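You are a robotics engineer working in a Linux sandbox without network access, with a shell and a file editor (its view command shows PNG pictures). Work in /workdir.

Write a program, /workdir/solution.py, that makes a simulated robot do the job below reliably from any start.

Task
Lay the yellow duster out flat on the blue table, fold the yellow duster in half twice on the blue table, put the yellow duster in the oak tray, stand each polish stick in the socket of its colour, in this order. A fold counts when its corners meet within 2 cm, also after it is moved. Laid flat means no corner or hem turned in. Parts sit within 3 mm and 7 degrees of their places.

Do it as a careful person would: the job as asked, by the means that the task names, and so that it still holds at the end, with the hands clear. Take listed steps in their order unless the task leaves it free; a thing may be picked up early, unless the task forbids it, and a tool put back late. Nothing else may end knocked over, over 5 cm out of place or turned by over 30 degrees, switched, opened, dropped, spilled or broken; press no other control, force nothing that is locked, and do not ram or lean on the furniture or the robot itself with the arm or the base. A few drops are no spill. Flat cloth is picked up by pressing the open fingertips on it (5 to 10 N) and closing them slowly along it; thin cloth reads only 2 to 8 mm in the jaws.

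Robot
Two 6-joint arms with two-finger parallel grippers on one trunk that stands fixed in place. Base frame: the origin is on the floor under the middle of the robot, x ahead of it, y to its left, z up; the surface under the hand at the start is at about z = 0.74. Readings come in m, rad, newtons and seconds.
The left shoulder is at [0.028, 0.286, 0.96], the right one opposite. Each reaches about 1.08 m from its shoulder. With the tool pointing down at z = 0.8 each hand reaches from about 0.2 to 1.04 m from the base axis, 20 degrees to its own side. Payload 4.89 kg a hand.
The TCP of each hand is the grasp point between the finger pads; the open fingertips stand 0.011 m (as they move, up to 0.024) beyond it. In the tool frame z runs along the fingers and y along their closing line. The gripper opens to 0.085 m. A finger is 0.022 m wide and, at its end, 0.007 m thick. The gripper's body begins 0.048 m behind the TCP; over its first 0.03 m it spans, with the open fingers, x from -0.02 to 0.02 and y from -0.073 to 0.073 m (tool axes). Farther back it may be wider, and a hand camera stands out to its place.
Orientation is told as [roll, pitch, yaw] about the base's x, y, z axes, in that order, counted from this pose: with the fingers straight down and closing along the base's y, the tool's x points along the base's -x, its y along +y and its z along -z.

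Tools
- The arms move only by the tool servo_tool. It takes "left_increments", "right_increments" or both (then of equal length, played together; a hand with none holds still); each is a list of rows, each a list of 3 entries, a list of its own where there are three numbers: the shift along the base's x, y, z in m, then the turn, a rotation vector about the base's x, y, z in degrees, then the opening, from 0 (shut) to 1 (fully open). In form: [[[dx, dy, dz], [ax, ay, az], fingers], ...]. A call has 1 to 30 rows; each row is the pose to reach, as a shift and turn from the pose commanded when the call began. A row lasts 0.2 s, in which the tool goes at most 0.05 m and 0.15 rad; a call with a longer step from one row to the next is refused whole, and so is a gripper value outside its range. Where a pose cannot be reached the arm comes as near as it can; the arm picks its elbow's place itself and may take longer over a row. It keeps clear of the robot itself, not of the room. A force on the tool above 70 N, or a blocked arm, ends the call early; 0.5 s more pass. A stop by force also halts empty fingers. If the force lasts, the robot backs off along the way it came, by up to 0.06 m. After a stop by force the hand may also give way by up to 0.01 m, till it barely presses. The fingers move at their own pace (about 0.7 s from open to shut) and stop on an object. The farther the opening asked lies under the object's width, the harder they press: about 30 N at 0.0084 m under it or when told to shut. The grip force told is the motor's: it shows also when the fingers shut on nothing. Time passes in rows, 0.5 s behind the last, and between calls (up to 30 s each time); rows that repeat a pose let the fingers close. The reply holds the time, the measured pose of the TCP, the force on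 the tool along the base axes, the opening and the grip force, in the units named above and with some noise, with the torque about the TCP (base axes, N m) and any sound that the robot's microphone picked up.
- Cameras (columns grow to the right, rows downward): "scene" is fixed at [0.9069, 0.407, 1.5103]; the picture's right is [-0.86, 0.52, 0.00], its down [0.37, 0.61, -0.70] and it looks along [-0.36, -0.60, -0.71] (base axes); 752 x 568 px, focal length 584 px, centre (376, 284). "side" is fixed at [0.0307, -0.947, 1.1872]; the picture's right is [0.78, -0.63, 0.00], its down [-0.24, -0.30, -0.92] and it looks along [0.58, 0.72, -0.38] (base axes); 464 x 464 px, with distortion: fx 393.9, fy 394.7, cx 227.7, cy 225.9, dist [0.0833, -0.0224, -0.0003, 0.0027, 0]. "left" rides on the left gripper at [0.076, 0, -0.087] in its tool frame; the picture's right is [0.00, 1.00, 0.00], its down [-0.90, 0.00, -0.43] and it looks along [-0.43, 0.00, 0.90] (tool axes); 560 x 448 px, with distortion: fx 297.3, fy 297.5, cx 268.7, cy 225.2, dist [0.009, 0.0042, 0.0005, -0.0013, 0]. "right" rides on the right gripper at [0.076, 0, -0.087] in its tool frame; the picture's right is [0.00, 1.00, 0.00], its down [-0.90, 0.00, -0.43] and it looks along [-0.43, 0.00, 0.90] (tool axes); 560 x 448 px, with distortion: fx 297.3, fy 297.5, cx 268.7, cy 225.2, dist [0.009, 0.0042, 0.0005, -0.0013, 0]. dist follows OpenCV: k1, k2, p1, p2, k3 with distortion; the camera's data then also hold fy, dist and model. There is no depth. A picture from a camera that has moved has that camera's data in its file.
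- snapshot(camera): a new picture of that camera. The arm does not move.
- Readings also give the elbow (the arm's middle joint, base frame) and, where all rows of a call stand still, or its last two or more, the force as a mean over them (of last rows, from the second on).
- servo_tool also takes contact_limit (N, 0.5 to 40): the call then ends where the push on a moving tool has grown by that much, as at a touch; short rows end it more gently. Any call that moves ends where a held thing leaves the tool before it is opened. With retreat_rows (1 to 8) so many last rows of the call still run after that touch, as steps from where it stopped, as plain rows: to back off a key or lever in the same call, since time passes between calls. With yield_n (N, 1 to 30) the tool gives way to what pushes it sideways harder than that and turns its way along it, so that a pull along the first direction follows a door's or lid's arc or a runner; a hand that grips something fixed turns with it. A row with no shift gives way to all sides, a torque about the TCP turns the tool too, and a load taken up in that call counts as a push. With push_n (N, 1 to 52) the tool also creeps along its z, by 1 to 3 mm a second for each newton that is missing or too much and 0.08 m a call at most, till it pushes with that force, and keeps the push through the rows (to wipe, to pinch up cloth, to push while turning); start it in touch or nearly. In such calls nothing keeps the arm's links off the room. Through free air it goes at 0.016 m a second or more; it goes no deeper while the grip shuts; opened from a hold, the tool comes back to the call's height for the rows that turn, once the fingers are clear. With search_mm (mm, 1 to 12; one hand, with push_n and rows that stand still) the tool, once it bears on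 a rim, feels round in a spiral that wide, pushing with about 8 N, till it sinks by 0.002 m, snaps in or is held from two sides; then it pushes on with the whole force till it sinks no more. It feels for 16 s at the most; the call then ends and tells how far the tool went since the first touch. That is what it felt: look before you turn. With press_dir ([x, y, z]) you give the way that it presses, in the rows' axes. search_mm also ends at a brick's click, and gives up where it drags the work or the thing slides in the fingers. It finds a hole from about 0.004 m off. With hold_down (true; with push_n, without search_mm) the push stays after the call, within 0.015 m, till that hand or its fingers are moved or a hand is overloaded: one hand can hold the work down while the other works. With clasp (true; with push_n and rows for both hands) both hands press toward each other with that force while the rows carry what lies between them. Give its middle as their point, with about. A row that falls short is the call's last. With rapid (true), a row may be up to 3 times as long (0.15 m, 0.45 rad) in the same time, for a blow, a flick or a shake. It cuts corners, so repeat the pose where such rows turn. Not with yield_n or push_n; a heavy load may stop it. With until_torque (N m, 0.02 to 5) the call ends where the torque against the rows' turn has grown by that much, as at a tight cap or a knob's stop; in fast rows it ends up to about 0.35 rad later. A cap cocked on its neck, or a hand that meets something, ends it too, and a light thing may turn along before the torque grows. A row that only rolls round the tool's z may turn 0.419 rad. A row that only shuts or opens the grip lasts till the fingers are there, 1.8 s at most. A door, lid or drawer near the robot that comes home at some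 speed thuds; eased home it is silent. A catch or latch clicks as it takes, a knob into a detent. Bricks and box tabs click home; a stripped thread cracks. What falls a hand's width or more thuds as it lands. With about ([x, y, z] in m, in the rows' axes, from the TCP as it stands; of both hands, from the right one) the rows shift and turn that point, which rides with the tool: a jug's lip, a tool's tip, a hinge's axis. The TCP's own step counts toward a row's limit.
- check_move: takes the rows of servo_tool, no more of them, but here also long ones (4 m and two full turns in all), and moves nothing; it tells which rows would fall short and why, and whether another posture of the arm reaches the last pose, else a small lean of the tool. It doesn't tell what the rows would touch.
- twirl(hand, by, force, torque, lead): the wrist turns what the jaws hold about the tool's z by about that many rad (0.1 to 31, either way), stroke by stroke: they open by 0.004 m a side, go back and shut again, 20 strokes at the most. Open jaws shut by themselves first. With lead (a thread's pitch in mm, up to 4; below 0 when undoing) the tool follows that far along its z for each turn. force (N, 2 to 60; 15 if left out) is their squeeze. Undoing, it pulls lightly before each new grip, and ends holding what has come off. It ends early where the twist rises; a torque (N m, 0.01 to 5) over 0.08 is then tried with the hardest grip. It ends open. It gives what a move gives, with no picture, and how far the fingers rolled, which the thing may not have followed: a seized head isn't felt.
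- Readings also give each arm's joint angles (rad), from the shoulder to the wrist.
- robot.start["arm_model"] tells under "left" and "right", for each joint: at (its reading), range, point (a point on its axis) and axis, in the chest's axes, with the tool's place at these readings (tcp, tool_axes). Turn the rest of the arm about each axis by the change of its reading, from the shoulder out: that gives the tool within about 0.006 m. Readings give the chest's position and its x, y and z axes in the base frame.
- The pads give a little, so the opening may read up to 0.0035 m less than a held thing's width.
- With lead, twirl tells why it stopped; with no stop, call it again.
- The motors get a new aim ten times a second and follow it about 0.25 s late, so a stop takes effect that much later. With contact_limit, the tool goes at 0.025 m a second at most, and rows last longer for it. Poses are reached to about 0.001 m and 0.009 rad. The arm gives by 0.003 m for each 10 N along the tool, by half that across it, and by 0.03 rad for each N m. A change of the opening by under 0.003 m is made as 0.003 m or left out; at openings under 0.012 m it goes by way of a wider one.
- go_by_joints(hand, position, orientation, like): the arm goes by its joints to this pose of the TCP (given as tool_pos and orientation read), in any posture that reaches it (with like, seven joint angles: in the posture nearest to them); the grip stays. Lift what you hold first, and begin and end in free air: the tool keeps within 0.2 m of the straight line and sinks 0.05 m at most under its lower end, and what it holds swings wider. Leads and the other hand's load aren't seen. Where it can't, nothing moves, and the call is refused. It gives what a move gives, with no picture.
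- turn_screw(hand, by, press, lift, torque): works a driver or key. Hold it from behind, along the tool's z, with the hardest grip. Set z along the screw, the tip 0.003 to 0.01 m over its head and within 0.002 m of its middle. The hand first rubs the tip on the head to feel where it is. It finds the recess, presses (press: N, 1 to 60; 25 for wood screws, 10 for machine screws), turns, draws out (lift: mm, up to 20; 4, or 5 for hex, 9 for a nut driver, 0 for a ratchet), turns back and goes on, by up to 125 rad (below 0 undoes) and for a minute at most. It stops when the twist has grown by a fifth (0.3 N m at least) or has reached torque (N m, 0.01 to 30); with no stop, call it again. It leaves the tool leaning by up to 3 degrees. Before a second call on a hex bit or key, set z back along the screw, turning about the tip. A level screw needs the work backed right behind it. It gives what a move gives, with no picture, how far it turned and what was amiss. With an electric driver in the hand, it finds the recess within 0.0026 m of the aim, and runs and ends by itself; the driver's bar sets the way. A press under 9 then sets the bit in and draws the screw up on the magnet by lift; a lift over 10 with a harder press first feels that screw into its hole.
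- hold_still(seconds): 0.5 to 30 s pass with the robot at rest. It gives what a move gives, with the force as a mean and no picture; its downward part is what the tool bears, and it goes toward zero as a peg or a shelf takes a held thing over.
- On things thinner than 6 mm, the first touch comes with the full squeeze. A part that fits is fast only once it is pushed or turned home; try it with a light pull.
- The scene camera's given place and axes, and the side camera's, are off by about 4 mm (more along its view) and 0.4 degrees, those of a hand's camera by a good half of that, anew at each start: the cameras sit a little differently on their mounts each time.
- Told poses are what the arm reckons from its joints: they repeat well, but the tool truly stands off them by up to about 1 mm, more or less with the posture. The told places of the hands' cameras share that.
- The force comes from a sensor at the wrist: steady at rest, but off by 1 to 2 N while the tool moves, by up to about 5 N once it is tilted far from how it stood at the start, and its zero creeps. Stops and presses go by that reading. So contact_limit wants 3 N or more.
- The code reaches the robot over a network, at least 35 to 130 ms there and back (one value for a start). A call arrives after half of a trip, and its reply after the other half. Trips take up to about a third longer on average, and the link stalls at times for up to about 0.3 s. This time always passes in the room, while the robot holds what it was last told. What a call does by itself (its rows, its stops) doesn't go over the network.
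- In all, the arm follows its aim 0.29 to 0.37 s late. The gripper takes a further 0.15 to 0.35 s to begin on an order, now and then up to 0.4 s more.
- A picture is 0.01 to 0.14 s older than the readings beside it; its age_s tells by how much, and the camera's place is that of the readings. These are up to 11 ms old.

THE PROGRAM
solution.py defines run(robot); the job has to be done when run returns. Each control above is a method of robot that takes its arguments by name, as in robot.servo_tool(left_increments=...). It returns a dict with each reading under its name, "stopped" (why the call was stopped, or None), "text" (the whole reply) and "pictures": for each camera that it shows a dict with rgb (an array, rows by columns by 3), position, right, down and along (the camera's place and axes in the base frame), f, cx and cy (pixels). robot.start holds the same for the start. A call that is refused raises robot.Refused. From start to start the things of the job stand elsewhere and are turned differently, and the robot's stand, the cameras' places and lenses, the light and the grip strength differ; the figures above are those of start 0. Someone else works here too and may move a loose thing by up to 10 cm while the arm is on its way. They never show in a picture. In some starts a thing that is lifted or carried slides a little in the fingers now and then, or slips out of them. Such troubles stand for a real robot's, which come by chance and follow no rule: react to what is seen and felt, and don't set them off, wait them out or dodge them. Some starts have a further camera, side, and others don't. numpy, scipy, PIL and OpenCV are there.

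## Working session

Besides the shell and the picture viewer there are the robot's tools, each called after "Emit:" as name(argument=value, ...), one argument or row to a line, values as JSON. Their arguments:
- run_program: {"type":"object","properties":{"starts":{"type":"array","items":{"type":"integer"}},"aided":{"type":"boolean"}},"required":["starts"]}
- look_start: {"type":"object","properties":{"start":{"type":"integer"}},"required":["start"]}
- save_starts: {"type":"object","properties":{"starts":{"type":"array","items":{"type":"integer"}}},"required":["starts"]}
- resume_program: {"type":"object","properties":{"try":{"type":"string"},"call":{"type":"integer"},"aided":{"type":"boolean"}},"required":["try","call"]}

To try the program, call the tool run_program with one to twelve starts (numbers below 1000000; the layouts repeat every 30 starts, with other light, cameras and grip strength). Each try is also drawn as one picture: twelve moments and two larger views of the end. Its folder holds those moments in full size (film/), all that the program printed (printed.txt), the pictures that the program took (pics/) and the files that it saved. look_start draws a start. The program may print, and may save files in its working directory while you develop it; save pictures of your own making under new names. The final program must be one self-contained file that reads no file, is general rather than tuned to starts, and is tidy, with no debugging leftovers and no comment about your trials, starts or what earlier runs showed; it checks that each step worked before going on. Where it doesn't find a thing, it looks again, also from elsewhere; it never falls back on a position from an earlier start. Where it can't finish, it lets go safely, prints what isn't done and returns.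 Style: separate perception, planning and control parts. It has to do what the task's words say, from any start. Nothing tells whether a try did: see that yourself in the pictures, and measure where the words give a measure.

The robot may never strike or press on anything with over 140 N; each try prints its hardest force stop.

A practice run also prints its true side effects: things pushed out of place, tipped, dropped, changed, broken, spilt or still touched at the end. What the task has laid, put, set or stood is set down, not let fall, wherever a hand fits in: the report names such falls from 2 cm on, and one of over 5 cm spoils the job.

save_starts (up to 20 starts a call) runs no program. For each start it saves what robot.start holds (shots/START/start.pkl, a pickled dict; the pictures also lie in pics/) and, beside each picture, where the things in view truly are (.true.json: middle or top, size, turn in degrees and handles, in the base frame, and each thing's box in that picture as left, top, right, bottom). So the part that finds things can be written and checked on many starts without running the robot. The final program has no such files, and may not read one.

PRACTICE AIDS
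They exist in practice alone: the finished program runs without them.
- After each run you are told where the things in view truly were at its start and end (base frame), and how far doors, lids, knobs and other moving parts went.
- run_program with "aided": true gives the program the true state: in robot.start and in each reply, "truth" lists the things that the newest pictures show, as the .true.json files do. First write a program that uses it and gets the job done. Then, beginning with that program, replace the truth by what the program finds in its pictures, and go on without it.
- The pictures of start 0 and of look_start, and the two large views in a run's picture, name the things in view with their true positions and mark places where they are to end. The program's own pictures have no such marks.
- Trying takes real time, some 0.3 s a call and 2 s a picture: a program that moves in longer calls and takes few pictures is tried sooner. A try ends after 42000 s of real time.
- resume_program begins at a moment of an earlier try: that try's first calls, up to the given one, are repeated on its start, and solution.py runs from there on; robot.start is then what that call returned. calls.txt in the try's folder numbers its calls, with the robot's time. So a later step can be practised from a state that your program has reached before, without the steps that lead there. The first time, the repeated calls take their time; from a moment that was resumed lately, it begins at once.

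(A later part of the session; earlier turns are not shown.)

View /workdir/v/a.jpg

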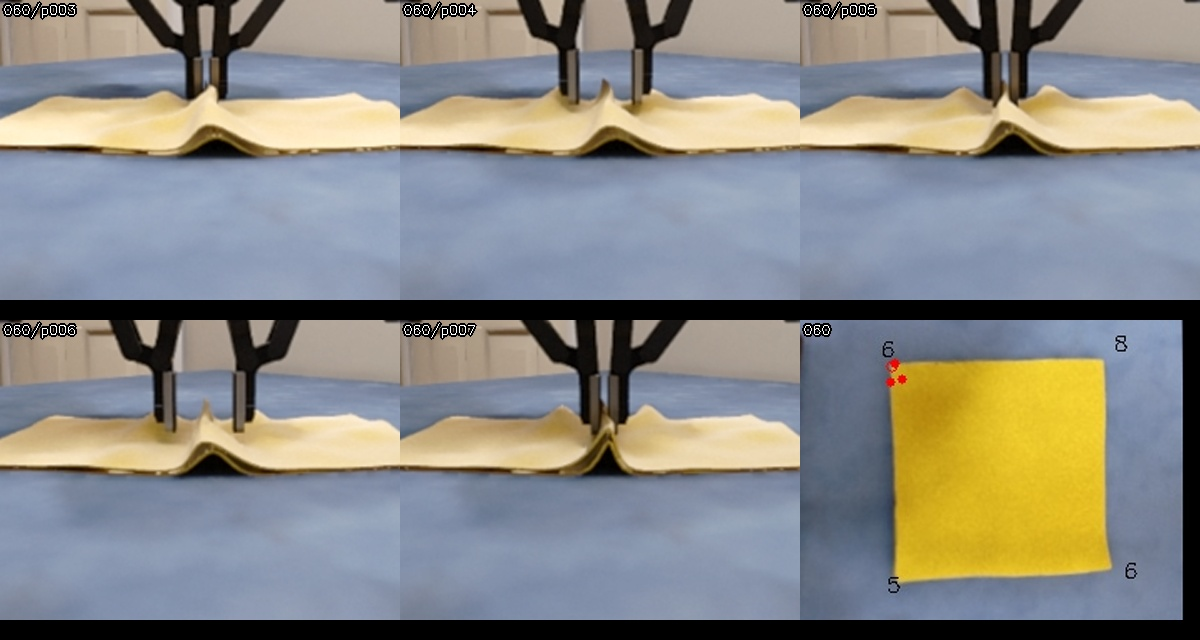

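```bash
cd /workdir && wc -l src/*.py && cat src/a_head.py && cat src/e_job.py
```

```text
   117 src/a_head.py
   423 src/b_percep.py
   623 src/c_plan.py
   221 src/d_control.py
   558 src/e_job.py
    58 src/z_dev.py
  2000 total
"""Lay out and fold a duster, put it in its tray, and stand four polish sticks in their sockets.

Perception turns pictures into places and outlines on the table, planning chooses holds and paths,
control moves the arms, and Job takes the steps in their order and checks each one.
All lengths are in metres, all places in the base frame.
"""
from collections import namedtuple
from itertools import permutations, product

import cv2
import numpy as np
from scipy.optimize import minimize
from scipy.spatial.transform import Rotation

# The things of the job
TABLE_Z = 0.74
CLOTH_SIDE = 0.295
TRAY_SIDE, TRAY_HEIGHT, TRAY_FLOOR = 0.22, 0.028, 0.005
STICK_RADIUS, STICK_LENGTH = 0.013, 0.06
SOCKET_RADIUS, SOCKET_PITCH, SOCKET_FLOOR, SOCKET_TOP = 0.0195, 0.048, 0.008, 0.028
COLOURS = ("red", "white", "green", "blue")

# The robot
HANDS = ("left", "right")
SIDE = {"left": 1, "right": -1}
SHOULDER = {"left": np.array([0.06, 0.42, 0.96]), "right": np.array([0.06, -0.42, 0.96])}
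UPPER_ARM, FOREARM, WRIST_OFFSET, WRIST_LINK, TOOL_LENGTH, WRIST_RANGE = 0.425, 0.392, 0.134, 0.1, 0.242, 2.9
FULL_OPENING, FINGER_WIDTH, FINGER_THICKNESS, SHUT_TIPS = 0.085, 0.022, 0.007, 0.024
CAMERA_PLACE = np.array([0.076, 0.0, -0.087])
CLEAR_SIGHT = np.array([-0.174, 0.0, 0.985])        # middle of what a hand camera sees past the fingers
TOOL_DOWN = np.diag([-1.0, 1.0, -1.0])
UP = np.array([0.0, 0.0, 1.0])
AHEAD, LEFTWARD = np.eye(2)


class Trouble(Exception):
    """A step cannot be finished."""


# ---------------------------------------------------------------------------------------------
# Geometry
# ---------------------------------------------------------------------------------------------

def norm(v):
    return np.linalg.norm(v, axis=-1)


def unit(v):
    return np.asarray(v, float) / np.maximum(norm(v), 1e-9)[..., None]


def across(v):
    """The plane vector v turned left by a right angle."""
    return np.array([-v[1], v[0]])


def heading(v):
    return np.arctan2(v[1], v[0])


def toward(angle):
    return np.array([np.cos(angle), np.sin(angle)])


def wrap(angle, period=2 * np.pi):
    return (angle + period / 2) % period - period / 2


def flat(v):
    return np.array([v[0], v[1], 0.0])


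def above(place, height):
    """The point that lies this high over a place on the table."""
    return np.array([place[0], place[1], TABLE_Z + height])


def turn(axis, angle):
    return Rotation.from_rotvec(unit(axis) * angle).as_matrix()


def turned(v, angle):
    """The plane vector v turned left by an angle."""
    return v * np.cos(angle) + across(v) * np.sin(angle)


def box(centre, along, length, width):
    """Corners of a rectangle, counter-clockwise."""
    a, b = along * length / 2, across(along) * width / 2
    return np.array([centre - a - b, centre + a - b, centre + a + b, centre - a + b])


def depth_in(polygon, place):
    """Distance of a place from the polygon's border: positive inside, negative outside."""
    return cv2.pointPolygonTest(np.float32(polygon * 1e3), (float(place[0] * 1e3), float(place[1] * 1e3)), True) / 1e3


def area_of(polygon):
    return cv2.contourArea(np.float32(polygon))


def gap_to_segment(points, a, b):
    share = np.clip((points - a) @ (b - a) / max((b - a) @ (b - a), 1e-12), 0, 1)
    return norm(points - a - np.multiply.outer(share, b - a))


def fit_line(points):
    """A point on the best line through the points, and its direction from the first to the last."""
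    middle = points.mean(0)
    direction = np.linalg.svd(points - middle, full_matrices=False)[2][0]
    return middle, direction if direction @ (points[-1] - points[0]) >= 0 else -direction


def crossing(line, other):
    (p, u), (q, v) = line, other
    return p + u * np.linalg.lstsq(np.c_[u, -v], q - p, rcond=None)[0][0]


# ---------------------------------------------------------------------------------------------
# The job
# ---------------------------------------------------------------------------------------------

ROUNDS, ATTEMPTS = 10, 3


class Scene:
    """Finds the things with the cameras and keeps where they were last seen."""

    def __init__(self, arms):
        self.arms, self.sticks = arms, {}
        first = {camera: View(picture, fingers=camera in HANDS) for camera, picture in arms.robot.start["pictures"].items()}
        self.table = find_table([view for camera, view in first.items() if camera != "side"])
        if self.table is None:
            self.table = box(np.array([0.7, 0.0]), AHEAD, 0.7, 1.4)
        views = [self.look(place, 0.5, yaw=0) for place in survey_places(self.table)]
        self.table = find_table(views + [view for camera, view in first.items() if camera in HANDS])
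        if self.table is None:
            raise Trouble("the blue table was not found")
        self.stand = self.seek("stand", lambda view: find_stand(view, self.table), None, 0.3, views=views)
        self.tray = self.seek("tray", lambda view: find_tray(view, self.table), None, 0.42, views=views)
        self.note_sticks(views)
        for colour in COLOURS:
            if colour not in self.sticks:
                self.locate_stick(colour)
        self.cloth = self.seek("duster", self.cloth_in, None, 0.5, views=views)
        log("table", self.table[[0, 2]], "tray", self.tray, "stand", self.stand.place)  #dbg

    def look(self, place, distance, hand=None, yaw=None):
        """A hand camera's view of a place on the table."""
        hand = hand or nearer_hand(place)
        if yaw is None:
            pose = best_look_pose(hand, place, distance, self.arms.pose(hand).yaw)
        else:
            pose = look_pose(hand, place, distance, yaw)[0]
        self.arms.travel({hand: pose})
        return self.arms.view(hand)

    def hints(self, find, last_place, views):
        """Places worth a close look: the last one, those in the given views, then those from a new search."""
        def new_views():
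            yield from views
            yield self.arms.view("scene")
            for shift, distance in (((0, 0), 0.5), ((0.05, 0.14), 0.4), ((-0.05, -0.14), 0.4)):
                for place in survey_places(self.table):
                    yield self.look(place + shift, distance)

        if last_place is not None:
            yield last_place
        for view in new_views():
            if thing := find(view):
                yield thing.place

    def seek(self, name, find, last_place, distance, hand=None, views=()):
        """A thing as seen from close by and in the middle of the picture."""
        for place in self.hints(find, last_place, views):
            for attempt in range(3):
                thing = find(self.look(place, distance + 0.05 * attempt, hand))
                if thing is None:
                    break
                if getattr(thing, "whole", True) and norm(thing.place - place) < 0.2 * distance or attempt == 2:
                    return thing
                place = thing.place
        raise Trouble(f"the {name} was not found")

    def calibrate(self, hand, find, poses):
        """Sees a thing from two poses, half a turn apart, which shows the camera's error and removes it."""
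        views = []
        for pose in poses:
            self.arms.travel({hand: pose})
            views.append(self.arms.view(hand))
        things = [find(view) for view in views]
        if all(thing and getattr(thing, "whole", True) for thing in things):
            offset = camera_offset(views, [thing.place for thing in things])
            log("camera offset", hand, offset * 1000)  #dbg
            if norm(offset) < 0.009:
                self.arms.camera_offset[hand] += offset

    def cloth_in(self, view, height=0.003):
        self.note_sticks([view])
        return find_cloth(view, self.table, self.tray, height)

    def note_sticks(self, views):
        for colour in COLOURS:
            seen = [(norm(view.slant(stick.place)) + 3 * (1 - stick.fit), stick) for view in views
                    if (stick := find_stick(view, colour, self.table, self.stand))]
            if seen:
                self.sticks[colour] = min(seen, key=lambda entry: entry[0])[1]

    def locate_stick(self, colour, hand=None):
        def find(view):
            self.note_sticks([view])
            return find_stick(view, colour, self.table, self.stand)

        last = self.sticks[colour].place if colour in self.sticks else None
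        self.sticks[colour] = self.seek(colour + " stick", find, last, 0.25, hand)
        log("stick", colour, self.sticks[colour], truth_of(colour + " polish stick"))  #dbg
        return self.sticks[colour]

    def locate_socket(self, colour, hand):
        socket = self.seek(colour + " socket", lambda view: find_socket(view, colour, self.table),
                           self.stand.sockets[colour], 0.25, hand)
        log("socket", colour, (socket.place - self.stand.sockets[colour]) * 1000, socket.fit, socket.filled, truth_of(colour + " polish stick"))  #dbg
        self.stand = self.stand.moved_to(colour, socket.place)
        return socket

    def locate_cloth(self, expected=None, distance=0.5, height=0.003, hand=None):
        last = self.cloth.place if expected is None else expected
        self.cloth = self.seek("duster", lambda view: self.cloth_in(view, height), last, distance, hand)
        log_cloth(self.cloth)  #dbg
        return self.cloth

    def locate_tray(self):
        self.tray = self.seek("tray", lambda view: find_tray(view, self.table), self.tray.place, 0.42)
        return self.tray

    def has_room(self, place):
        """Whether fingers can press on the table here."""
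        return depth_in(self.table, place) > 0.02 and clear_of(place, self.obstacles(), 0.04)

    def obstacles(self):
        return [self.tray.border(), self.stand.border()]

    def sticks_but(self, colour):
        return np.array([stick.place for other, stick in self.sticks.items() if other != colour])

    def things_but(self, colour):
        """Points along the borders of everything on the table except one stick."""
        borders = self.obstacles() + [place + STICK_RADIUS * RIM[::5] for place in self.sticks_but(colour)]
        points = [np.linspace(a, b, int(norm(b - a) / 0.01) + 2)
                  for border in borders for a, b in zip(border, np.roll(border, -1, 0))]
        return np.vstack(points + [self.cloth.points[::4]])


class StickWork:
    """Moves the sticks aside and stands them in their sockets."""

    def __init__(self, arms, scene):
        self.arms, self.scene = arms, scene

    def grasp(self, hand, pose):
        """Shuts the fingers on a stick; False if there was none."""
        self.arms.travel({hand: pose.moved(rise=0.035)})
        if self.arms.move({hand: [pose]}, contact_limit=4):
            self.arms.rise([hand])
            return False
        self.arms.set_jaws([hand], 0)
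        log("grasp", hand, self.arms.width(hand), self.arms.squeeze(hand))  #dbg
        if not self.arms.holds_stick(hand):
            self.arms.let_go([hand], STICK_OPENING)
        return self.arms.holds_stick(hand)

    def carry(self, hand, way):
        """False, with the hand open and raised, if the stick is lost on the way."""
        self.arms.move({hand: [pose.open(0) for pose in way]}, 0.15)
        if not self.arms.holds_stick(hand):
            self.arms.let_go([hand], STICK_OPENING)
        return self.arms.holds_stick(hand)

    def set_down(self, hand, pose):
        self.arms.move({hand: [pose.open(0).moved(rise=-0.008)]}, contact_limit=4)
        log("set down", (self.arms.pose(hand).point - pose.point) * 1000)  #dbg
        self.arms.let_go([hand], STICK_OPENING)

    def set_upright(self, colour, stick, places):
        things = self.scene.things_but(colour)
        for hand, pose, tilt in plan_righting(stick, things):
            if goal := plan_set_down(hand, places, pose.yaw, tilt, things):
                place, standing = goal
                turned = stick_pose(stick.place, pose.yaw, tilt).moved(rise=0.07)
                way = [pose.moved(rise=0.09), turned, standing.moved(rise=0.07), standing.moved(rise=0.015)]
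                if self.grasp(hand, pose) and self.carry(hand, way):
                    self.set_down(hand, standing)
                    self.scene.sticks[colour] = Stick(place, None, 1.0)
                return
        raise Trouble(f"the {colour} stick lies out of reach")

    def bring(self, colour, is_good, keep_out, cost, looking_hand=None):
        """Stands a stick on a place that is_good accepts, by way of the other hand if need be; returns it as last seen."""
        for _ in range(8):
            stick = self.scene.locate_stick(colour, looking_hand if is_good(self.scene.sticks[colour].place) else None)
            if stick.axis is None and is_good(stick.place):
                return stick
            things, others = self.scene.things_but(colour), self.scene.sticks_but(colour)
            free = free_places(self.scene.table, things, [self.scene.stand.border(0.085), self.scene.tray.border()])
            good = sorted((p for p in free if is_good(p) and clear_of(p, keep_out, 0)),
                          key=lambda p: norm(p - stick.place) + cost(p) + 0.3 * passes(stick.place, p, others))
            between = sorted((p for p in free if all(reaches_upright(hand, p) for hand in HANDS)),
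                             key=lambda p: norm(p - stick.place))
            if stick.axis is not None:
                self.set_upright(colour, stick, between + good)
            elif not (self.shift(colour, stick, good, things) or self.shift(colour, stick, between, things)):
                raise Trouble(f"the {colour} stick is out of reach")
        raise Trouble(f"the {colour} stick could not be moved")

    def shift(self, colour, stick, places, things):
        """Carries an upright stick to the first of the places that a hand can bring it to; False if none can."""
        plans = []
        for hand in HANDS:
            if grasp := plan_stick_grasp(hand, stick.place, things, 0):
                effort, yaw, tilt = grasp
                if goal := plan_set_down(hand, places, yaw, tilt, things):
                    rank = next(k for k, place in enumerate(places) if place is goal[0])
                    plans.append((effort + rank / len(places), hand, stick_pose(stick.place, yaw, tilt), *goal))
        if not plans:
            return False
        _, hand, pose, place, standing = min(plans, key=lambda plan: plan[0])
        rise = carrying_height(stick.place, place, things, self.scene.sticks_but(colour))
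        log("shift", colour, hand, pose, place, rise)  #dbg
        way = [pose.moved(rise=rise), standing.moved(rise=rise), standing.moved(rise=min(rise, 0.046))]
        if self.grasp(hand, pose) and self.carry(hand, way):
            self.set_down(hand, standing)
            self.scene.sticks[colour] = Stick(place, None, 1.0)
< truncated lines 341-396 >
...        if arms.pose(hand).point[2] > seated.point[2] + 0.004:
                arms.play({hand: [arms.pose(hand)] * 10}, push_n=10, search_mm=5)
                log("search", (arms.pose(hand).point - seated.point) * 1000)  #dbg
            if arms.pose(hand).point[2] < seated.point[2] + 0.012:
                break
            self.carry(hand, [seated.moved(rise=0.077)])
        else:
            arms.move({hand: [seated.moved(rise=-0.006)]}, contact_limit=4)
        scene.stand = scene.stand.moved_to(colour, arms.pose(hand).point[:2])
        scene.sticks[colour] = Stick(scene.stand.sockets[colour], None, 1.0)
        arms.let_go([hand], 0.038)

    def insert_all(self):
        scene = self.scene
        for hand, colour in {self.inserting_hand(colour): colour for colour in COLOURS}.items():
            place = scene.locate_socket(colour, hand).place
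            scene.calibrate(hand, lambda view: find_socket(view, colour, scene.table),
                            [socket_look_pose(hand, place, yaw).open(FULL_OPENING) for yaw in half_turn(hand, place)])
        waiting = list(COLOURS)
        while waiting:
            colour = min(waiting, key=lambda name: norm(scene.sticks[name].place - scene.stand.place))
            self.insert(colour)
            waiting.remove(colour)


class ClothWork:
    """Lays the duster out, folds it and puts it away."""

    def __init__(self, arms, scene, sticks):
        self.arms, self.scene, self.sticks = arms, scene, sticks
        self.lane = plan_lane(scene.table, scene.tray, scene.stand)
        self.held, self.missed = [], []
        log(self.lane)  #dbg

    def take(self, holds, poses, push, firmly=True):
        """Pinches the cloth at all holds; if one hand gets none, all let go again."""
        holding = self.arms.pinch(holds, push, firmly) if self.arms.touch_down(poses) else []
        if len(holding) < len(holds):
            self.missed += [hold.place for hand, hold in holds.items() if hand not in holding]
            self.arms.let_go(list(holds), PINCH_OPENING)
            return False
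        self.missed = []
        return True

    def span(self):
        return norm(self.arms.pose("left").point - self.arms.pose("right").point)

    def swing(self, place, height, facing, yaws):
        start = {hand: self.arms.pose(hand) for hand in yaws}
        return self.arms.carry_cloth(swing_ways(start, place, height, facing, yaws), 0.15)

    def spread_out(self, hands, direction):
        """Opens the fingers low over the table while they smooth the pinched cloth out in a direction."""
        down = {hand: self.arms.pose(hand) for hand in hands}
        self.arms.play({hand: [pose.moved(direction * w / 2, np.sin(norm(pose.lean)) * w / 2).open(w)
                               for w in np.linspace(0.014, PINCH_OPENING, 6)] for hand, pose in down.items()})
        self.arms.rise(hands)
        self.held = [pose.point[:2] for pose in down.values()] if len(hands) == 2 else []

    def hang_by_one_hand(self, hand):
        """Lets the duster hang out and lays it down aslant; returns where it will be."""
        track = track_aslant(self.lane, hand)
        self.swing(*track[0], 0, {hand: 0.0})
        self.arms.carry_cloth(track_ways(track[1:], 0, 0, {hand: 0.0}), 0.13)
        self.spread_out([hand], np.zeros(2))
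        return (track[0][0] + 1.5 * track[-1][0]) / 2.5

    def hang_by_both_hands(self):
        """Draws the hanging duster taut between the hands and lays it down over the table's edge."""
        arms, yaws, aloft = self.arms, cameras_out(0), (self.lane.at(0.05), HANG_HEIGHT)
        if self.swing(*aloft, 0, yaws):
            arms.draw_taut(track_ways([aloft], 0.4, 0, yaws))
        span = self.span() - 0.01
        lane = self.lane.for_span(span)
        track = track_over_edge(lane)
        if not all(arms.holds_cloth(hand) for hand in HANDS):
            track = [(lane.at(lane.reach - 0.08), 0.05), *track[-2:]]
        log("span", self.span(), [(self.arms.width(h), self.arms.state[h + "_ft_force"][1]) for h in HANDS])  #dbg
        arms.carry_cloth(track_ways(track, span, 0, yaws), 0.11)
        self.spread_out(HANDS, AHEAD)
        return lane.at(lane.reach - 0.14)

    def drag(self, ways, goal):
        self.arms.drag(ways)
        self.held, self.missed = [], []
        return self.scene.locate_cloth(goal)

    def slide(self, outline, shift):
        """Draws the duster over the table, which pulls out ridges and unrolls a trailing hem."""
        ways = plan_slide(outline, shift)
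        log("slide", shift, ways and list(ways))  #dbg
        return self.drag(ways, outline.place + shift) if ways else outline

    def smooth(self, outline):
        """Draws the duster clear of the table's edge.

        A nearly flat one is then drawn back, which pulls out the ridge left by the fingers, and has its corners stroked.
        """
        nearly_flat = outline.cover > 0.75
        if (room := outline.points[:, 0].min() - self.lane.near) < (0.09 if nearly_flat else 0.01):
            outline = self.slide(outline, ((0.11 if nearly_flat else 0.06) - max(room, -0.02)) * AHEAD)
        if outline.cover > 0.8:
            room = outline.points[:, 0].min() - self.lane.near
            outline = self.slide(outline, -np.clip(room - 0.03, 0.02, 0.1) * AHEAD)
        if outline.cover > 0.93:
            log("iron")  #dbg
            for hand, way in smoothing_strokes(outline):
                if all(clear_of(pose.point, self.scene.obstacles(), 0.03) for pose in way):
                    self.arms.stroke(hand, way)
            outline = self.scene.locate_cloth()
        return outline

    def turn(self, outline, facing, goal=None):
        """Turns the duster on the table so that what faces this heading will face the lane's; None if the arms cannot."""
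        goal = self.lane.home if goal is None else goal
        ways = plan_turn(outline, wrap(self.lane.facing - facing), goal, self.scene.has_room)
        if ways: log("turn", -facing, [ways["left"][k].yaw for k in (0, -1)])  #dbg
        return ways and self.drag(ways, goal)

    def has_room(self, lift):
        return all(self.scene.has_room(hold.place) for hold in lift.holds.values())

    def two_hand_lift(self, outline, turns_left=2):
        """The most promising lift by both hands, for which the duster may first be turned; or None."""
        turn_cost = 0.6 if turns_left < 2 else 0.06 if outline.cover > 0.42 else 0.15
        for right, left in hem_pairs(outline, self.held, self.missed, turn_cost):
            lift = pair_lift(outline, right, left, self.lane)
            if lift and self.has_room(lift):
                return lift
            if turns_left and (after := self.turn(outline, facing_of(left.place, right.place))):
                return self.two_hand_lift(after, turns_left - 1)
        return None

    def one_hand_lift(self, outline):
        lift = None
        for lift in one_hand_lifts(outline, self.missed):
            if self.has_room(lift):
                break
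        if lift is None:
            raise Trouble("the duster is out of reach")
        return lift

    def lay_flat(self, folded):
        """Hangs the duster by what look like two of its corners and lays it down, again and again until it is flat.

        One that is folded small, or gets no flatter, is hung from one hand.
        """
        scene, best, stalled = self.scene, 0.0, 0
        outline = scene.locate_cloth()
        for _ in range(ROUNDS):
            if self.sticks.clear_away(self.lane):
                outline = scene.locate_cloth()
            if lies_flat(outline):
                return
            stalled = 0 if outline.cover > min(best + 0.04, 0.7) else stalled + 1
            best = max(best, outline.cover)
            by_one_hand = stalled >= 4 or folded and outline.cover < 0.35
            lift = not by_one_hand and self.two_hand_lift(outline) or self.one_hand_lift(scene.cloth)
            log_lift(lift)  #dbg
            if not self.take(*lift, PINCH_PUSH):
                outline = scene.locate_cloth()
            elif len(lift.holds) == 1:
                outline, best, folded = scene.locate_cloth(self.hang_by_one_hand(*lift.holds)), 0.0, False
            else:
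                outline = self.smooth(scene.locate_cloth(self.hang_by_both_hands()))
        if not lies_flat(outline):
            raise Trouble("the duster could not be laid flat")

    def fold_once(self, eye):
        """Pinches both ends of the crease, so that the halves hang side by side, and lays them down on each other."""
        facing = first_fold_facing(self.lane)
        track, yaws = laying_track(self.lane.home, toward(facing), FOLD_PROFILE), cameras_out(facing)
        for _ in range(4):
            outline = self.scene.locate_cloth(hand=eye)
            holds = first_fold_holds(outline)
            lies = facing_of(holds["left"].place, holds["right"].place)
            lift = Lift(holds, press_poses(holds, PINCH_OPENING, cameras_out(lies)))
            log_lift(Lift(holds, lift.poses or {}))  #dbg
            if lift.poses is None or not self.has_room(lift):
                self.turn(outline, lies)
            elif self.take(*lift, PINCH_PUSH):
                span = self.span()
                self.swing(*track[0], facing, yaws)
                self.arms.carry_cloth(track_ways(track, span, facing, yaws, FOLD_TRAIL), 0.08)
                self.arms.slip_off(HANDS)
                break
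        return is_folded(self.scene.locate_cloth(self.lane.home, 0.42, 0.006, eye), 1)

    def take_strip(self, poses):
        """The left hand pinches a ridge and raises it like a tent, and the right one shuts on that without pressing."""
        arms, left = self.arms, poses["left"]
        if not self.take({"left": Hold(left.point[:2], left.closing, np.zeros(2))}, {"left": left}, DEEP_PUSH):
            return False
        right = poses["right"].open(0.05).moved(rise=CLAMP_HEIGHT)
        arms.move({"right": [right.moved(rise=0.11), right.moved(rise=0.06)]})
        for height in (TENT_HEIGHT, TENT_HEIGHT + 0.015):
            arms.move({"right": [arms.pose("right").open(right.opening)], "left": [left.open(0).moved(rise=height)]}, 0.05)
            arms.move({"right": [right]}, 0.05)
            peek(arms, "right")  #dbg
            if arms.clamp("right"):
                break
        peek(arms, "right")  #dbg
        return True

    def fold_again(self, eye):
        """Lifts the strip by its middle and lays its halves on each other; the new crease is left standing up."""
        for _ in range(4):
            outline = self.scene.locate_cloth(hand=eye)
            fold = plan_second_fold(outline, self.lane)
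            log("fold2", fold and [norm(p.lean) for p in fold.poses.values()])  #dbg
            if fold is None or not all(self.scene.has_room(pose.point[:2]) for pose in fold.poses.values()):
                first_crease = side_toward(outline.along, toward(first_fold_facing(self.lane)))
                self.turn(outline, heading(-across(first_crease)), self.lane.for_span(0.14).home)
            elif self.take_strip(fold.poses):
                self.arms.carry_cloth({hand: way[:1] for hand, way in fold.ways.items()}, 0.05)
                self.arms.carry_cloth({hand: way[1:] for hand, way in fold.ways.items()}, 0.09)
                log("held", [(round(self.arms.width(h) * 1e3, 1), self.arms.squeeze(h)) for h in HANDS])  #dbg
                self.arms.let_go(HANDS)
                return is_folded(self.scene.locate_cloth(fold.place, 0.33, 0.006, eye), 2)
        return False

    def fold_twice(self):
        scene, cloth = self.scene, self.scene.cloth
        eye = nearer_hand(cloth.place)
        scene.calibrate(eye, scene.cloth_in, [look_pose(eye, cloth.place, 0.5, yaw)[0]
                                              for yaw in half_turn(eye, cloth.place, cloth.along)])
        return self.fold_once(eye) and self.fold_again(eye)

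    def raise_crease(self, outline):
        """Pinches the second crease up at one end; it stays raised when it is let go."""
        hold = crease_corner_hold(outline)
        hand = nearer_hand(hold.place)
        poses = press_poses({hand: hold}, CREASE_OPENING, cameras_out(0))
        if poses and self.take({hand: hold}, poses, CREASE_PUSH, firmly=False):
            self.spread_out([hand], hold.closing)

    def put_in_tray(self):
        """Takes the folded duster by its second crease and draws it into the tray over the rim."""
        arms, scene = self.arms, self.scene
        for _ in range(4):
            tray, outline = scene.locate_tray(), scene.locate_cloth(None, 0.33, 0.006)
            scoop = is_folded(outline, 2) and plan_scoop(outline, tray)
            log("scoop plan", scoop and (scoop.hand, scoop.clamp, scoop.inward))  #dbg
            if not scoop:
                return False
            hand = scoop.hand
            arms.travel({"right": best_look_pose("right", outline.place - 0.05, 0.19, 0)}); peek(arms, "right")  #dbg
            if arms.scoop(hand, scoop.approach, scoop.closing):
                arms.carry_cloth({hand: [scoop.lifted, scoop.way_into(tray)[0]]}, 0.09)
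                seen = find_tray(arms.view(hand), scene.table)
                log("tray seen", seen and (seen.place - tray.place) * 1000)  #dbg
                if seen and norm(seen.place - tray.place) > 0.015:
                    tray = seen
                arms.carry_cloth({hand: scoop.way_into(tray)}, 0.08)
                log("laid", round(arms.width(hand) * 1e3, 1), arms.squeeze(hand))  #dbg
                arms.slip_off([hand])
                outline = scene.locate_cloth(tray.place, 0.33, 0.011, hand)
                return is_folded(outline, 2) and all(depth_in(tray.border(), point) > 0.004 for point in outline.points)
            arms.slip_off([hand])
            self.raise_crease(scene.locate_cloth(None, 0.33, 0.006))
        return False

    def finish(self):
        """Lays out, folds and stows the duster; if a fold or the stowing goes wrong it starts afresh."""
        for attempt in range(ATTEMPTS):
            self.lay_flat(folded=attempt > 0)
            log("FLAT")  #dbg
            if self.fold_twice() and self.put_in_tray():
                return
            log("AGAIN")  #dbg
        raise Trouble("a fold did not come out true")


def run(robot):
    arms, undone = Arms(robot), ["the duster is not folded and in the tray", "the sticks are not all in their sockets"]
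    try:
        scene = Scene(arms)
        sticks = StickWork(arms, scene)
        ClothWork(arms, scene, sticks).finish()
        undone.pop(0)
        log("TRAY ok")  #dbg
        sticks.insert_all()
        log("DONE")  #dbg
        print("Done: the duster is folded and in the tray, and the sticks stand in their sockets.")
    except (Trouble, robot.Refused) as trouble:
        log("TROUBLE", trouble)  #dbg
        print(f"Stopped because {trouble}: {' and '.join(undone)}.")
    arms.withdraw()
```

```bash
cd /workdir && cat src/d_control.py && cat dev/xp.py
```

```text
# ---------------------------------------------------------------------------------------------
# Control
# ---------------------------------------------------------------------------------------------

ROW_TIME, ROW_SHIFT, ROW_TURN, ROWS_PER_CALL = 0.2, 0.044, 0.135, 30
TRAVEL_HEIGHT = 0.11


def closing_steps(opening):
    """Openings row by row; the last 14 mm are one step, since the jaws take small ones there by way of a wider one."""
    return list(np.arange(opening - 0.006, 0.0135, -0.006)) + [0, 0]


class Arms:
    """Moves both arms through poses and reads their sensors and cameras."""

    def __init__(self, robot):
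        self.robot, self.state = robot, robot.start
        self.opening = {hand: min(self.width(hand), FULL_OPENING) for hand in HANDS}
        self.camera_offset = {hand: np.zeros(2) for hand in HANDS}

    def width(self, hand):
        return self.state[hand + "_grip_width"]

    def squeeze(self, hand):
        return self.state[hand + "_finger_force"]

    def pose(self, hand):
        axes = Rotation.from_euler("xyz", self.state[hand + "_orientation"]).as_matrix() @ TOOL_DOWN
        pose = pose_with_axes(self.state[hand + "_tool_pos"] + SHUT_TIPS * axes[:, 2], axes, self.opening[hand], 0)
        return pose_with_axes(pose.point, axes, pose.opening, shoulder_pan(hand, pose))

    def view(self, camera):
        picture = self.robot.snapshot(camera=camera)["pictures"][camera]
        return View(picture, self.camera_offset.get(camera, (0, 0)), camera in HANDS)

    def increments(self, rows):
        """The rows of poses as the robot takes them."""
        arguments = {}
        for hand, poses in rows.items():
            now = self.pose(hand)
            arguments[hand + "_increments"] = [
                [(pose.tcp - now.tcp).tolist(),
                 Rotation.from_matrix(pose.axes @ now.axes.T).as_rotvec(degrees=True).tolist(),
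                 float(np.clip(pose.opening / FULL_OPENING, 0, 1))] for pose in poses]
        return arguments

    def play(self, rows, **options):
        """Runs one call with a pose for each row; returns why it was stopped, or None."""
        self.state = self.robot.servo_tool(**self.increments(rows), **options)
        self.opening.update({hand: poses[-1].opening for hand, poses in rows.items()})
        if self.state["stopped"] and "as was asked" not in self.state["stopped"]: log("STOP", self.state["stopped"].split(";")[0][11:90])  #dbg
        return self.state["stopped"]

    def next_rows(self, ways, speed):
        """One call's rows from the present poses along the ways, and how many waypoints they pass."""
        rows, passed, turned = {hand: [] for hand in ways}, 0, 0.0
        last = {hand: self.pose(hand) for hand in ways}
        for goals in zip(*ways.values()):
            goals = dict(zip(ways, goals))
            shift = max(norm(goals[hand].point - last[hand].point) for hand in ways)
            angle = max(np.hypot(goals[hand].yaw - last[hand].yaw, norm(goals[hand].lean - last[hand].lean))
                        for hand in ways)
            count = int(max(shift / min(ROW_SHIFT, speed * ROW_TIME), angle / ROW_TURN)) + 1
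            for k in range(1, count + 1):
                turned += angle / count
                if turned > 2.9 or len(next(iter(rows.values()))) == ROWS_PER_CALL:
                    return rows, passed
                for hand in ways:
                    rows[hand].append(last[hand].blend(goals[hand], k / count))
            last, passed = goals, passed + 1
        return rows, passed

    def move(self, ways, speed=0.22, **options):
        """Takes each hand through its waypoints, all in step; returns why it ended early, or None."""
        while next(iter(ways.values())):
            rows, passed = self.next_rows(ways, speed)
            if stopped := self.play(rows, **options):
                return stopped
            ends = {hand: poses[-1] for hand, poses in rows.items()}
            if not self.stands_at(ends):
                log("SHORT", [(h, self.pose(h).point, rows[h][-1].point) for h in ways])  #dbg
                self.play(self.next_rows({hand: [pose] for hand, pose in ends.items()}, speed / 2)[0], **options)
                if not self.stands_at(ends):
                    return "fell short"
            ways = {hand: way[passed:] for hand, way in ways.items()}
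        return None

    def stands_at(self, poses):
        return all(norm(self.pose(hand).point - pose.point) < 0.015 for hand, pose in poses.items())

    def rise(self, hands):
        """Lifts low hands straight up."""
        poses = {hand: self.pose(hand) for hand in hands}
        ways = {hand: [reaching(hand, pose.at(pose.point, TRAVEL_HEIGHT))] for hand, pose in poses.items()
                if pose.point[2] < TABLE_Z + TRAVEL_HEIGHT - 0.02}
        if ways:
            self.move(ways)

    def travel(self, goals):
        """Brings empty hands to their goals over everything on the table; a hand without a goal goes to rest."""
        idle = {hand: rest_pose(hand) for hand in HANDS
                if hand not in goals and norm(self.pose(hand).point - rest_pose(hand).point) > 0.05}
        self.rise(HANDS)
        if idle and goals and norm(self.pose("left").point - self.pose("right").point) < 0.4:
            self.move({hand: [self.pose(hand).blend(pose, 0.6)] for hand, pose in idle.items()})
        over = {hand: reaching(hand, pose.at(pose.point, max(pose.point[2] - TABLE_Z, TRAVEL_HEIGHT)))
                for hand, pose in goals.items()}
        ways = {**{hand: [over[hand], goals[hand]] for hand in goals}, **{hand: [pose] * 2 for hand, pose in idle.items()}}
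        return self.move(ways) if ways else None

    def set_jaws(self, hands, opening):
        return self.play({hand: [self.pose(hand).open(opening)] for hand in hands})

    def touch_down(self, poses):
        """Sets open fingertips down on the cloth; False if they cannot get there."""
        if self.travel({hand: pose.moved(rise=0.035) for hand, pose in poses.items()}):
            return False
        low = {hand: [pose.moved(rise=0.003 + 0.011 * np.sin(norm(pose.lean)) - tip_retreat(pose.opening))]
               for hand, pose in poses.items()}
        self.move(low, contact_limit=6)
        return all(self.pose(hand).point[2] < TABLE_Z + 0.025 for hand in poses)

    def pinch(self, holds, push, firmly=True):
        """Presses the fingertips on the cloth and shuts them slowly along it; returns the hands that got some.

        Jaws that stall ease off and shut again, unless the hold need not be firm: that may let layers escape.
        """
        for _ in range(3):
            wide = min(self.opening[hand] or self.width(hand) for hand in holds)
            openings = [wide] * 8 + closing_steps(wide)
            if not self.play({hand: [self.pose(hand).moved(hold.still * (wide - w) / 2).open(w) for w in openings]
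                              for hand, hold in holds.items()}, push_n=push):
                break
        log("pinch", [(h, round(self.width(h) * 1e3, 1), self.squeeze(h)) for h in holds])  #dbg
        for hand in holds:
            for _ in range(4 * firmly):
                if self.squeeze(hand) < 15 and self.holds_cloth(hand):
                    self.play({hand: [self.pose(hand).open(w) for w in (self.width(hand) + 0.0035, 0, 0)]}, push_n=push)
                    log("again", hand, round(self.width(hand) * 1e3, 1), self.squeeze(hand))  #dbg
        return [hand for hand in holds if self.holds_cloth(hand) and self.squeeze(hand) > (9 if firmly else 2)]

    def clamp(self, hand):
        """Shuts the fingers slowly on cloth that stands between them; False unless they get all four layers."""
        for _ in range(3):
            if not self.play({hand: [self.pose(hand).open(w) for w in closing_steps(self.width(hand))]}):
                break
        log("clamp", round(self.width(hand) * 1e3, 1), self.squeeze(hand))  #dbg
        return self.holds_four_layers(hand)

    def scoop(self, hand, approach, closing):
        """Slides the lower finger along the table and shuts the upper one onto it; the jaws lag a row behind the arm."""
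        if (self.travel({hand: approach.moved(rise=0.02)}) or self.move({hand: [approach]}, contact_limit=8)
                and self.pose(hand).point[2] > approach.point[2] + 0.003):
            return False
        self.move({hand: closing[:1]}, 0.03)
        log("under", self.state[hand + "_ft_force"])  #dbg
        if self.play({hand: [pose.open(later.opening) for pose, later in zip(closing, closing[1:])] + closing[-1:] * 2}):
            self.set_jaws([hand], 0)
        log("scoop", round(self.width(hand) * 1e3, 1), self.squeeze(hand))  #dbg
        return self.holds_four_layers(hand)

    def drag(self, ways):
        """Slides the cloth over the table under lightly pressing fingertips."""
        if self.touch_down({hand: way[0] for hand, way in ways.items()}):
            self.move({hand: [pose.at(pose.point, self.pose(hand).point[2] - TABLE_Z) for pose in way[:1] * 4 + way]
                       for hand, way in ways.items()}, 0.075, push_n=3)
        self.rise(ways)

    def stroke(self, hand, way):
        """Goes down to the start of a low way and along it."""
        if not self.travel({hand: way[0].moved(rise=0.03)}) and not self.move({hand: way[:1]}, contact_limit=4):
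            self.move({hand: way[1:]}, 0.05)

    def draw_taut(self, ways):
        """Moves the hands apart along their ways until the cloth between them pulls."""
        for _ in range(3):
            stopped = self.move(ways, contact_limit=3.5)
            if not stopped or self.state["right_ft_force"][1] - self.state["left_ft_force"][1] > 2.5:
                return

    def holds_cloth(self, hand):
        return self.opening[hand] == 0 and self.width(hand) > 0.0009

    def holds_four_layers(self, hand):
        return self.opening[hand] == 0 and self.width(hand) > 0.0029

    def holds_stick(self, hand):
        return self.opening[hand] == 0 and abs(self.width(hand) - 2 * STICK_RADIUS) < 0.007

    def carry_cloth(self, ways, speed):
        """Follows the ways to their end even if a hand loses its hold, so that the cloth is laid and not dropped."""
        for _ in range(3):
            if not self.move(ways, speed):
                break
            hand, way = next(iter(ways.items()))
            here = self.pose(hand).point
            gaps = [gap_to_segment(here, a.point, b.point) for a, b in zip(way, way[1:])]
            passed = int(np.argmin(gaps)) + 1 if gaps and min(gaps) < 0.02 else 0
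            ways = {hand: way[passed:] for hand, way in ways.items()}
        return all(self.holds_cloth(hand) for hand in ways)

    def let_go(self, hands, opening=0.03):
        self.set_jaws(hands, opening)
        self.rise(hands)

    def slip_off(self, hands):
        """Opens leaning hands a little and draws them back along their fingers."""
        self.set_jaws(hands, 0.02)
        poses = {hand: self.pose(hand) for hand in hands}
        self.move({hand: [reaching(hand, pose._replace(point=pose.point - 0.035 * pose.axes[:, 2]))]
                   for hand, pose in poses.items()}, 0.06)

    def withdraw(self):
        """Sets down whatever is still held and takes both hands to rest."""
        if shut := [hand for hand in HANDS if self.opening[hand] == 0]:
            self.move({hand: [self.pose(hand).at(self.pose(hand).point, 0.005)] for hand in shut}, contact_limit=4)
            self.let_go(shut, STICK_OPENING)
        self.travel({})

import glob
mm = lambda X: np.int32(np.round(np.array(X) * 1e3)).tolist()
def setup(robot):
    global arms, scene, cw, sticks
    arms = Arms(robot); n = int(os.getcwd().split('start')[1].split('_')[0]) % 30; T = {}
    for f in glob.glob('/workdir/shots/%d/pics/*.true.json' % n):
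        for t in json.load(open(f))['things']: T[t['name']] = t
    scene = Scene.__new__(Scene); scene.arms = arms; scene.sticks = {}; tb = np.array(T['blue table']['top'][:2])
    scene.table = box(tb, AHEAD, .68, 1.21); scene.tray = Tray(np.array(T['duster tray']['top'][:2]), toward(wrap(np.radians(T['duster tray']['yaw']), np.pi / 2)))
    sp = np.array(T['polish stick stand']['centre'][:2]) if 'polish stick stand' in T else tb - (.01, .29)
    scene.stand = Stand(sp, LEFTWARD, {c: sp + LEFTWARD * (k - 1.5) * SOCKET_PITCH for k, c in enumerate(COLOURS)})
    scene.note_sticks = lambda views: None
    sticks = StickWork(arms, scene); cw = ClothWork(arms, scene, sticks)
def truth(cam='scene'):
    for c in (cam, 'left', 'right', 'scene'):
        peek(arms, c)
        if _cloth(): return np.array(_cloth()['own_corners']) - TABLE_Z * UP, _cloth()['top_z'] - TABLE_Z
    return np.zeros((4, 3)), 0
def layers(A, f):
    """corner indices: near top, near bottom, far bottom, far top"""
    order = np.argsort(A[:, :2] @ f); near, far = order[:2], order[2:]
    return [i for i in near if i in TOP] + [i for i in near if i not in TOP] + [i for i in far if i not in TOP] + [i for i in far if i in TOP]
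def report(tag, L, u=AHEAD, cam='scene'):
    B, top = truth(cam); X = B[L] - B[L[1:3]].mean(0)
    log(tag, 'x', mm(X[:, :2] @ u), 'y', mm(X[:, :2] @ across(u)), 'z', mm(B[L, 2]), 'top', mm(top), 'g%d' % (norm(B[:, None] - B).max() * 1e3))
    return B
def gather(tag, A, L, f):
    B, top = truth(); d = (B - A)[L][:, :2] @ f * np.array([1, 1, -1, -1])
    log(tag, 'gather', mm(d), 'top', mm(top), 'w', [round(arms.width(h) * 1e3, 1) for h in HANDS], 'sq', [arms.squeeze(h) for h in HANDS], 'fz', [arms.state[h + '_ft_force'][2] for h in HANDS])
def strip(offset=(0.001175, -0.001016)):
    global A, L, F, O
    arms.camera_offset['left'] = np.array(offset); A, _ = truth('left')
    O = scene.cloth = scene.cloth_in(arms.view('left')); F = toward(-FOLD_SLANT + 0.0); L = layers(A, F)

def low_view(place, d, hand='right', dist=.10):
    return Pose(above(place + d * dist, .075), heading(-d), across(d) * 1.0, FULL_OPENING)
def zipf(insets=(.021, .048, .075), opening=.056, push=10, h=.009, wz=.036, lay=True, view=True, end=.009, run=.205):
    hand = 'left'; middle, line = next_crease(O); facing = heading(-across(line)); edge = O.edge_point(middle, line); c = Clamp(0, 0, -np.pi / 2)
    p = c.pose(edge - line * insets[0], 0, facing).open(opening); arms.touch_down({hand: p})
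    v = low_view(edge - line * .15, -line)
    if view: arms.move({'right': [v.moved(rise=.1), v]})
    def shot(tag):
        B, top = truth('right' if view else 'scene'); log(tag, mm((B - A)[L][:, :2] @ F * np.array([1, 1, -1, -1])), 'y', mm((B - A)[L][:, :2] @ across(F)), 'top', mm(top), 'w%.1f sq%d' % (arms.width(hand) * 1e3, arms.squeeze(hand)))
    arms.pinch({hand: Hold(p.point[:2], p.closing, np.zeros(2))}, push); shot('A')
    for inset in insets[1:]:
        q = c.pose(edge - line * inset, h, facing).open(wz)
        arms.move({hand: [arms.pose(hand).at(arms.pose(hand).point, h - .003)]}); arms.set_jaws([hand], .016)
        arms.move({hand: [arms.pose(hand).at(arms.pose(hand).point, .03), q.at(q.point, .03), q]}, .06)
        if view: shot('over')
        arms.clamp(hand); shot('z%d' % (inset * 1e3))
    if view: arms.move({'right': [v.moved(-line * .1, .15), rest_pose('right')]})
    if lay:
        track = laying_track(cw.lane.at(0, -.1), AHEAD, EDGE_PROFILE[:-1] + [(run, end)])
        arms.carry_cloth({hand: c.swing((arms.pose(hand).point[:2], 0, facing), (*track[0], 0)) + [c.pose(*s, 0) for s in track[1:]]}, .09)
        log('w', arms.width(hand) * 1e3); arms.let_go([hand]); scene.locate_cloth(track[-1][0] - AHEAD * .06, .33, .006, hand); report('free', L, cam=hand)
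```

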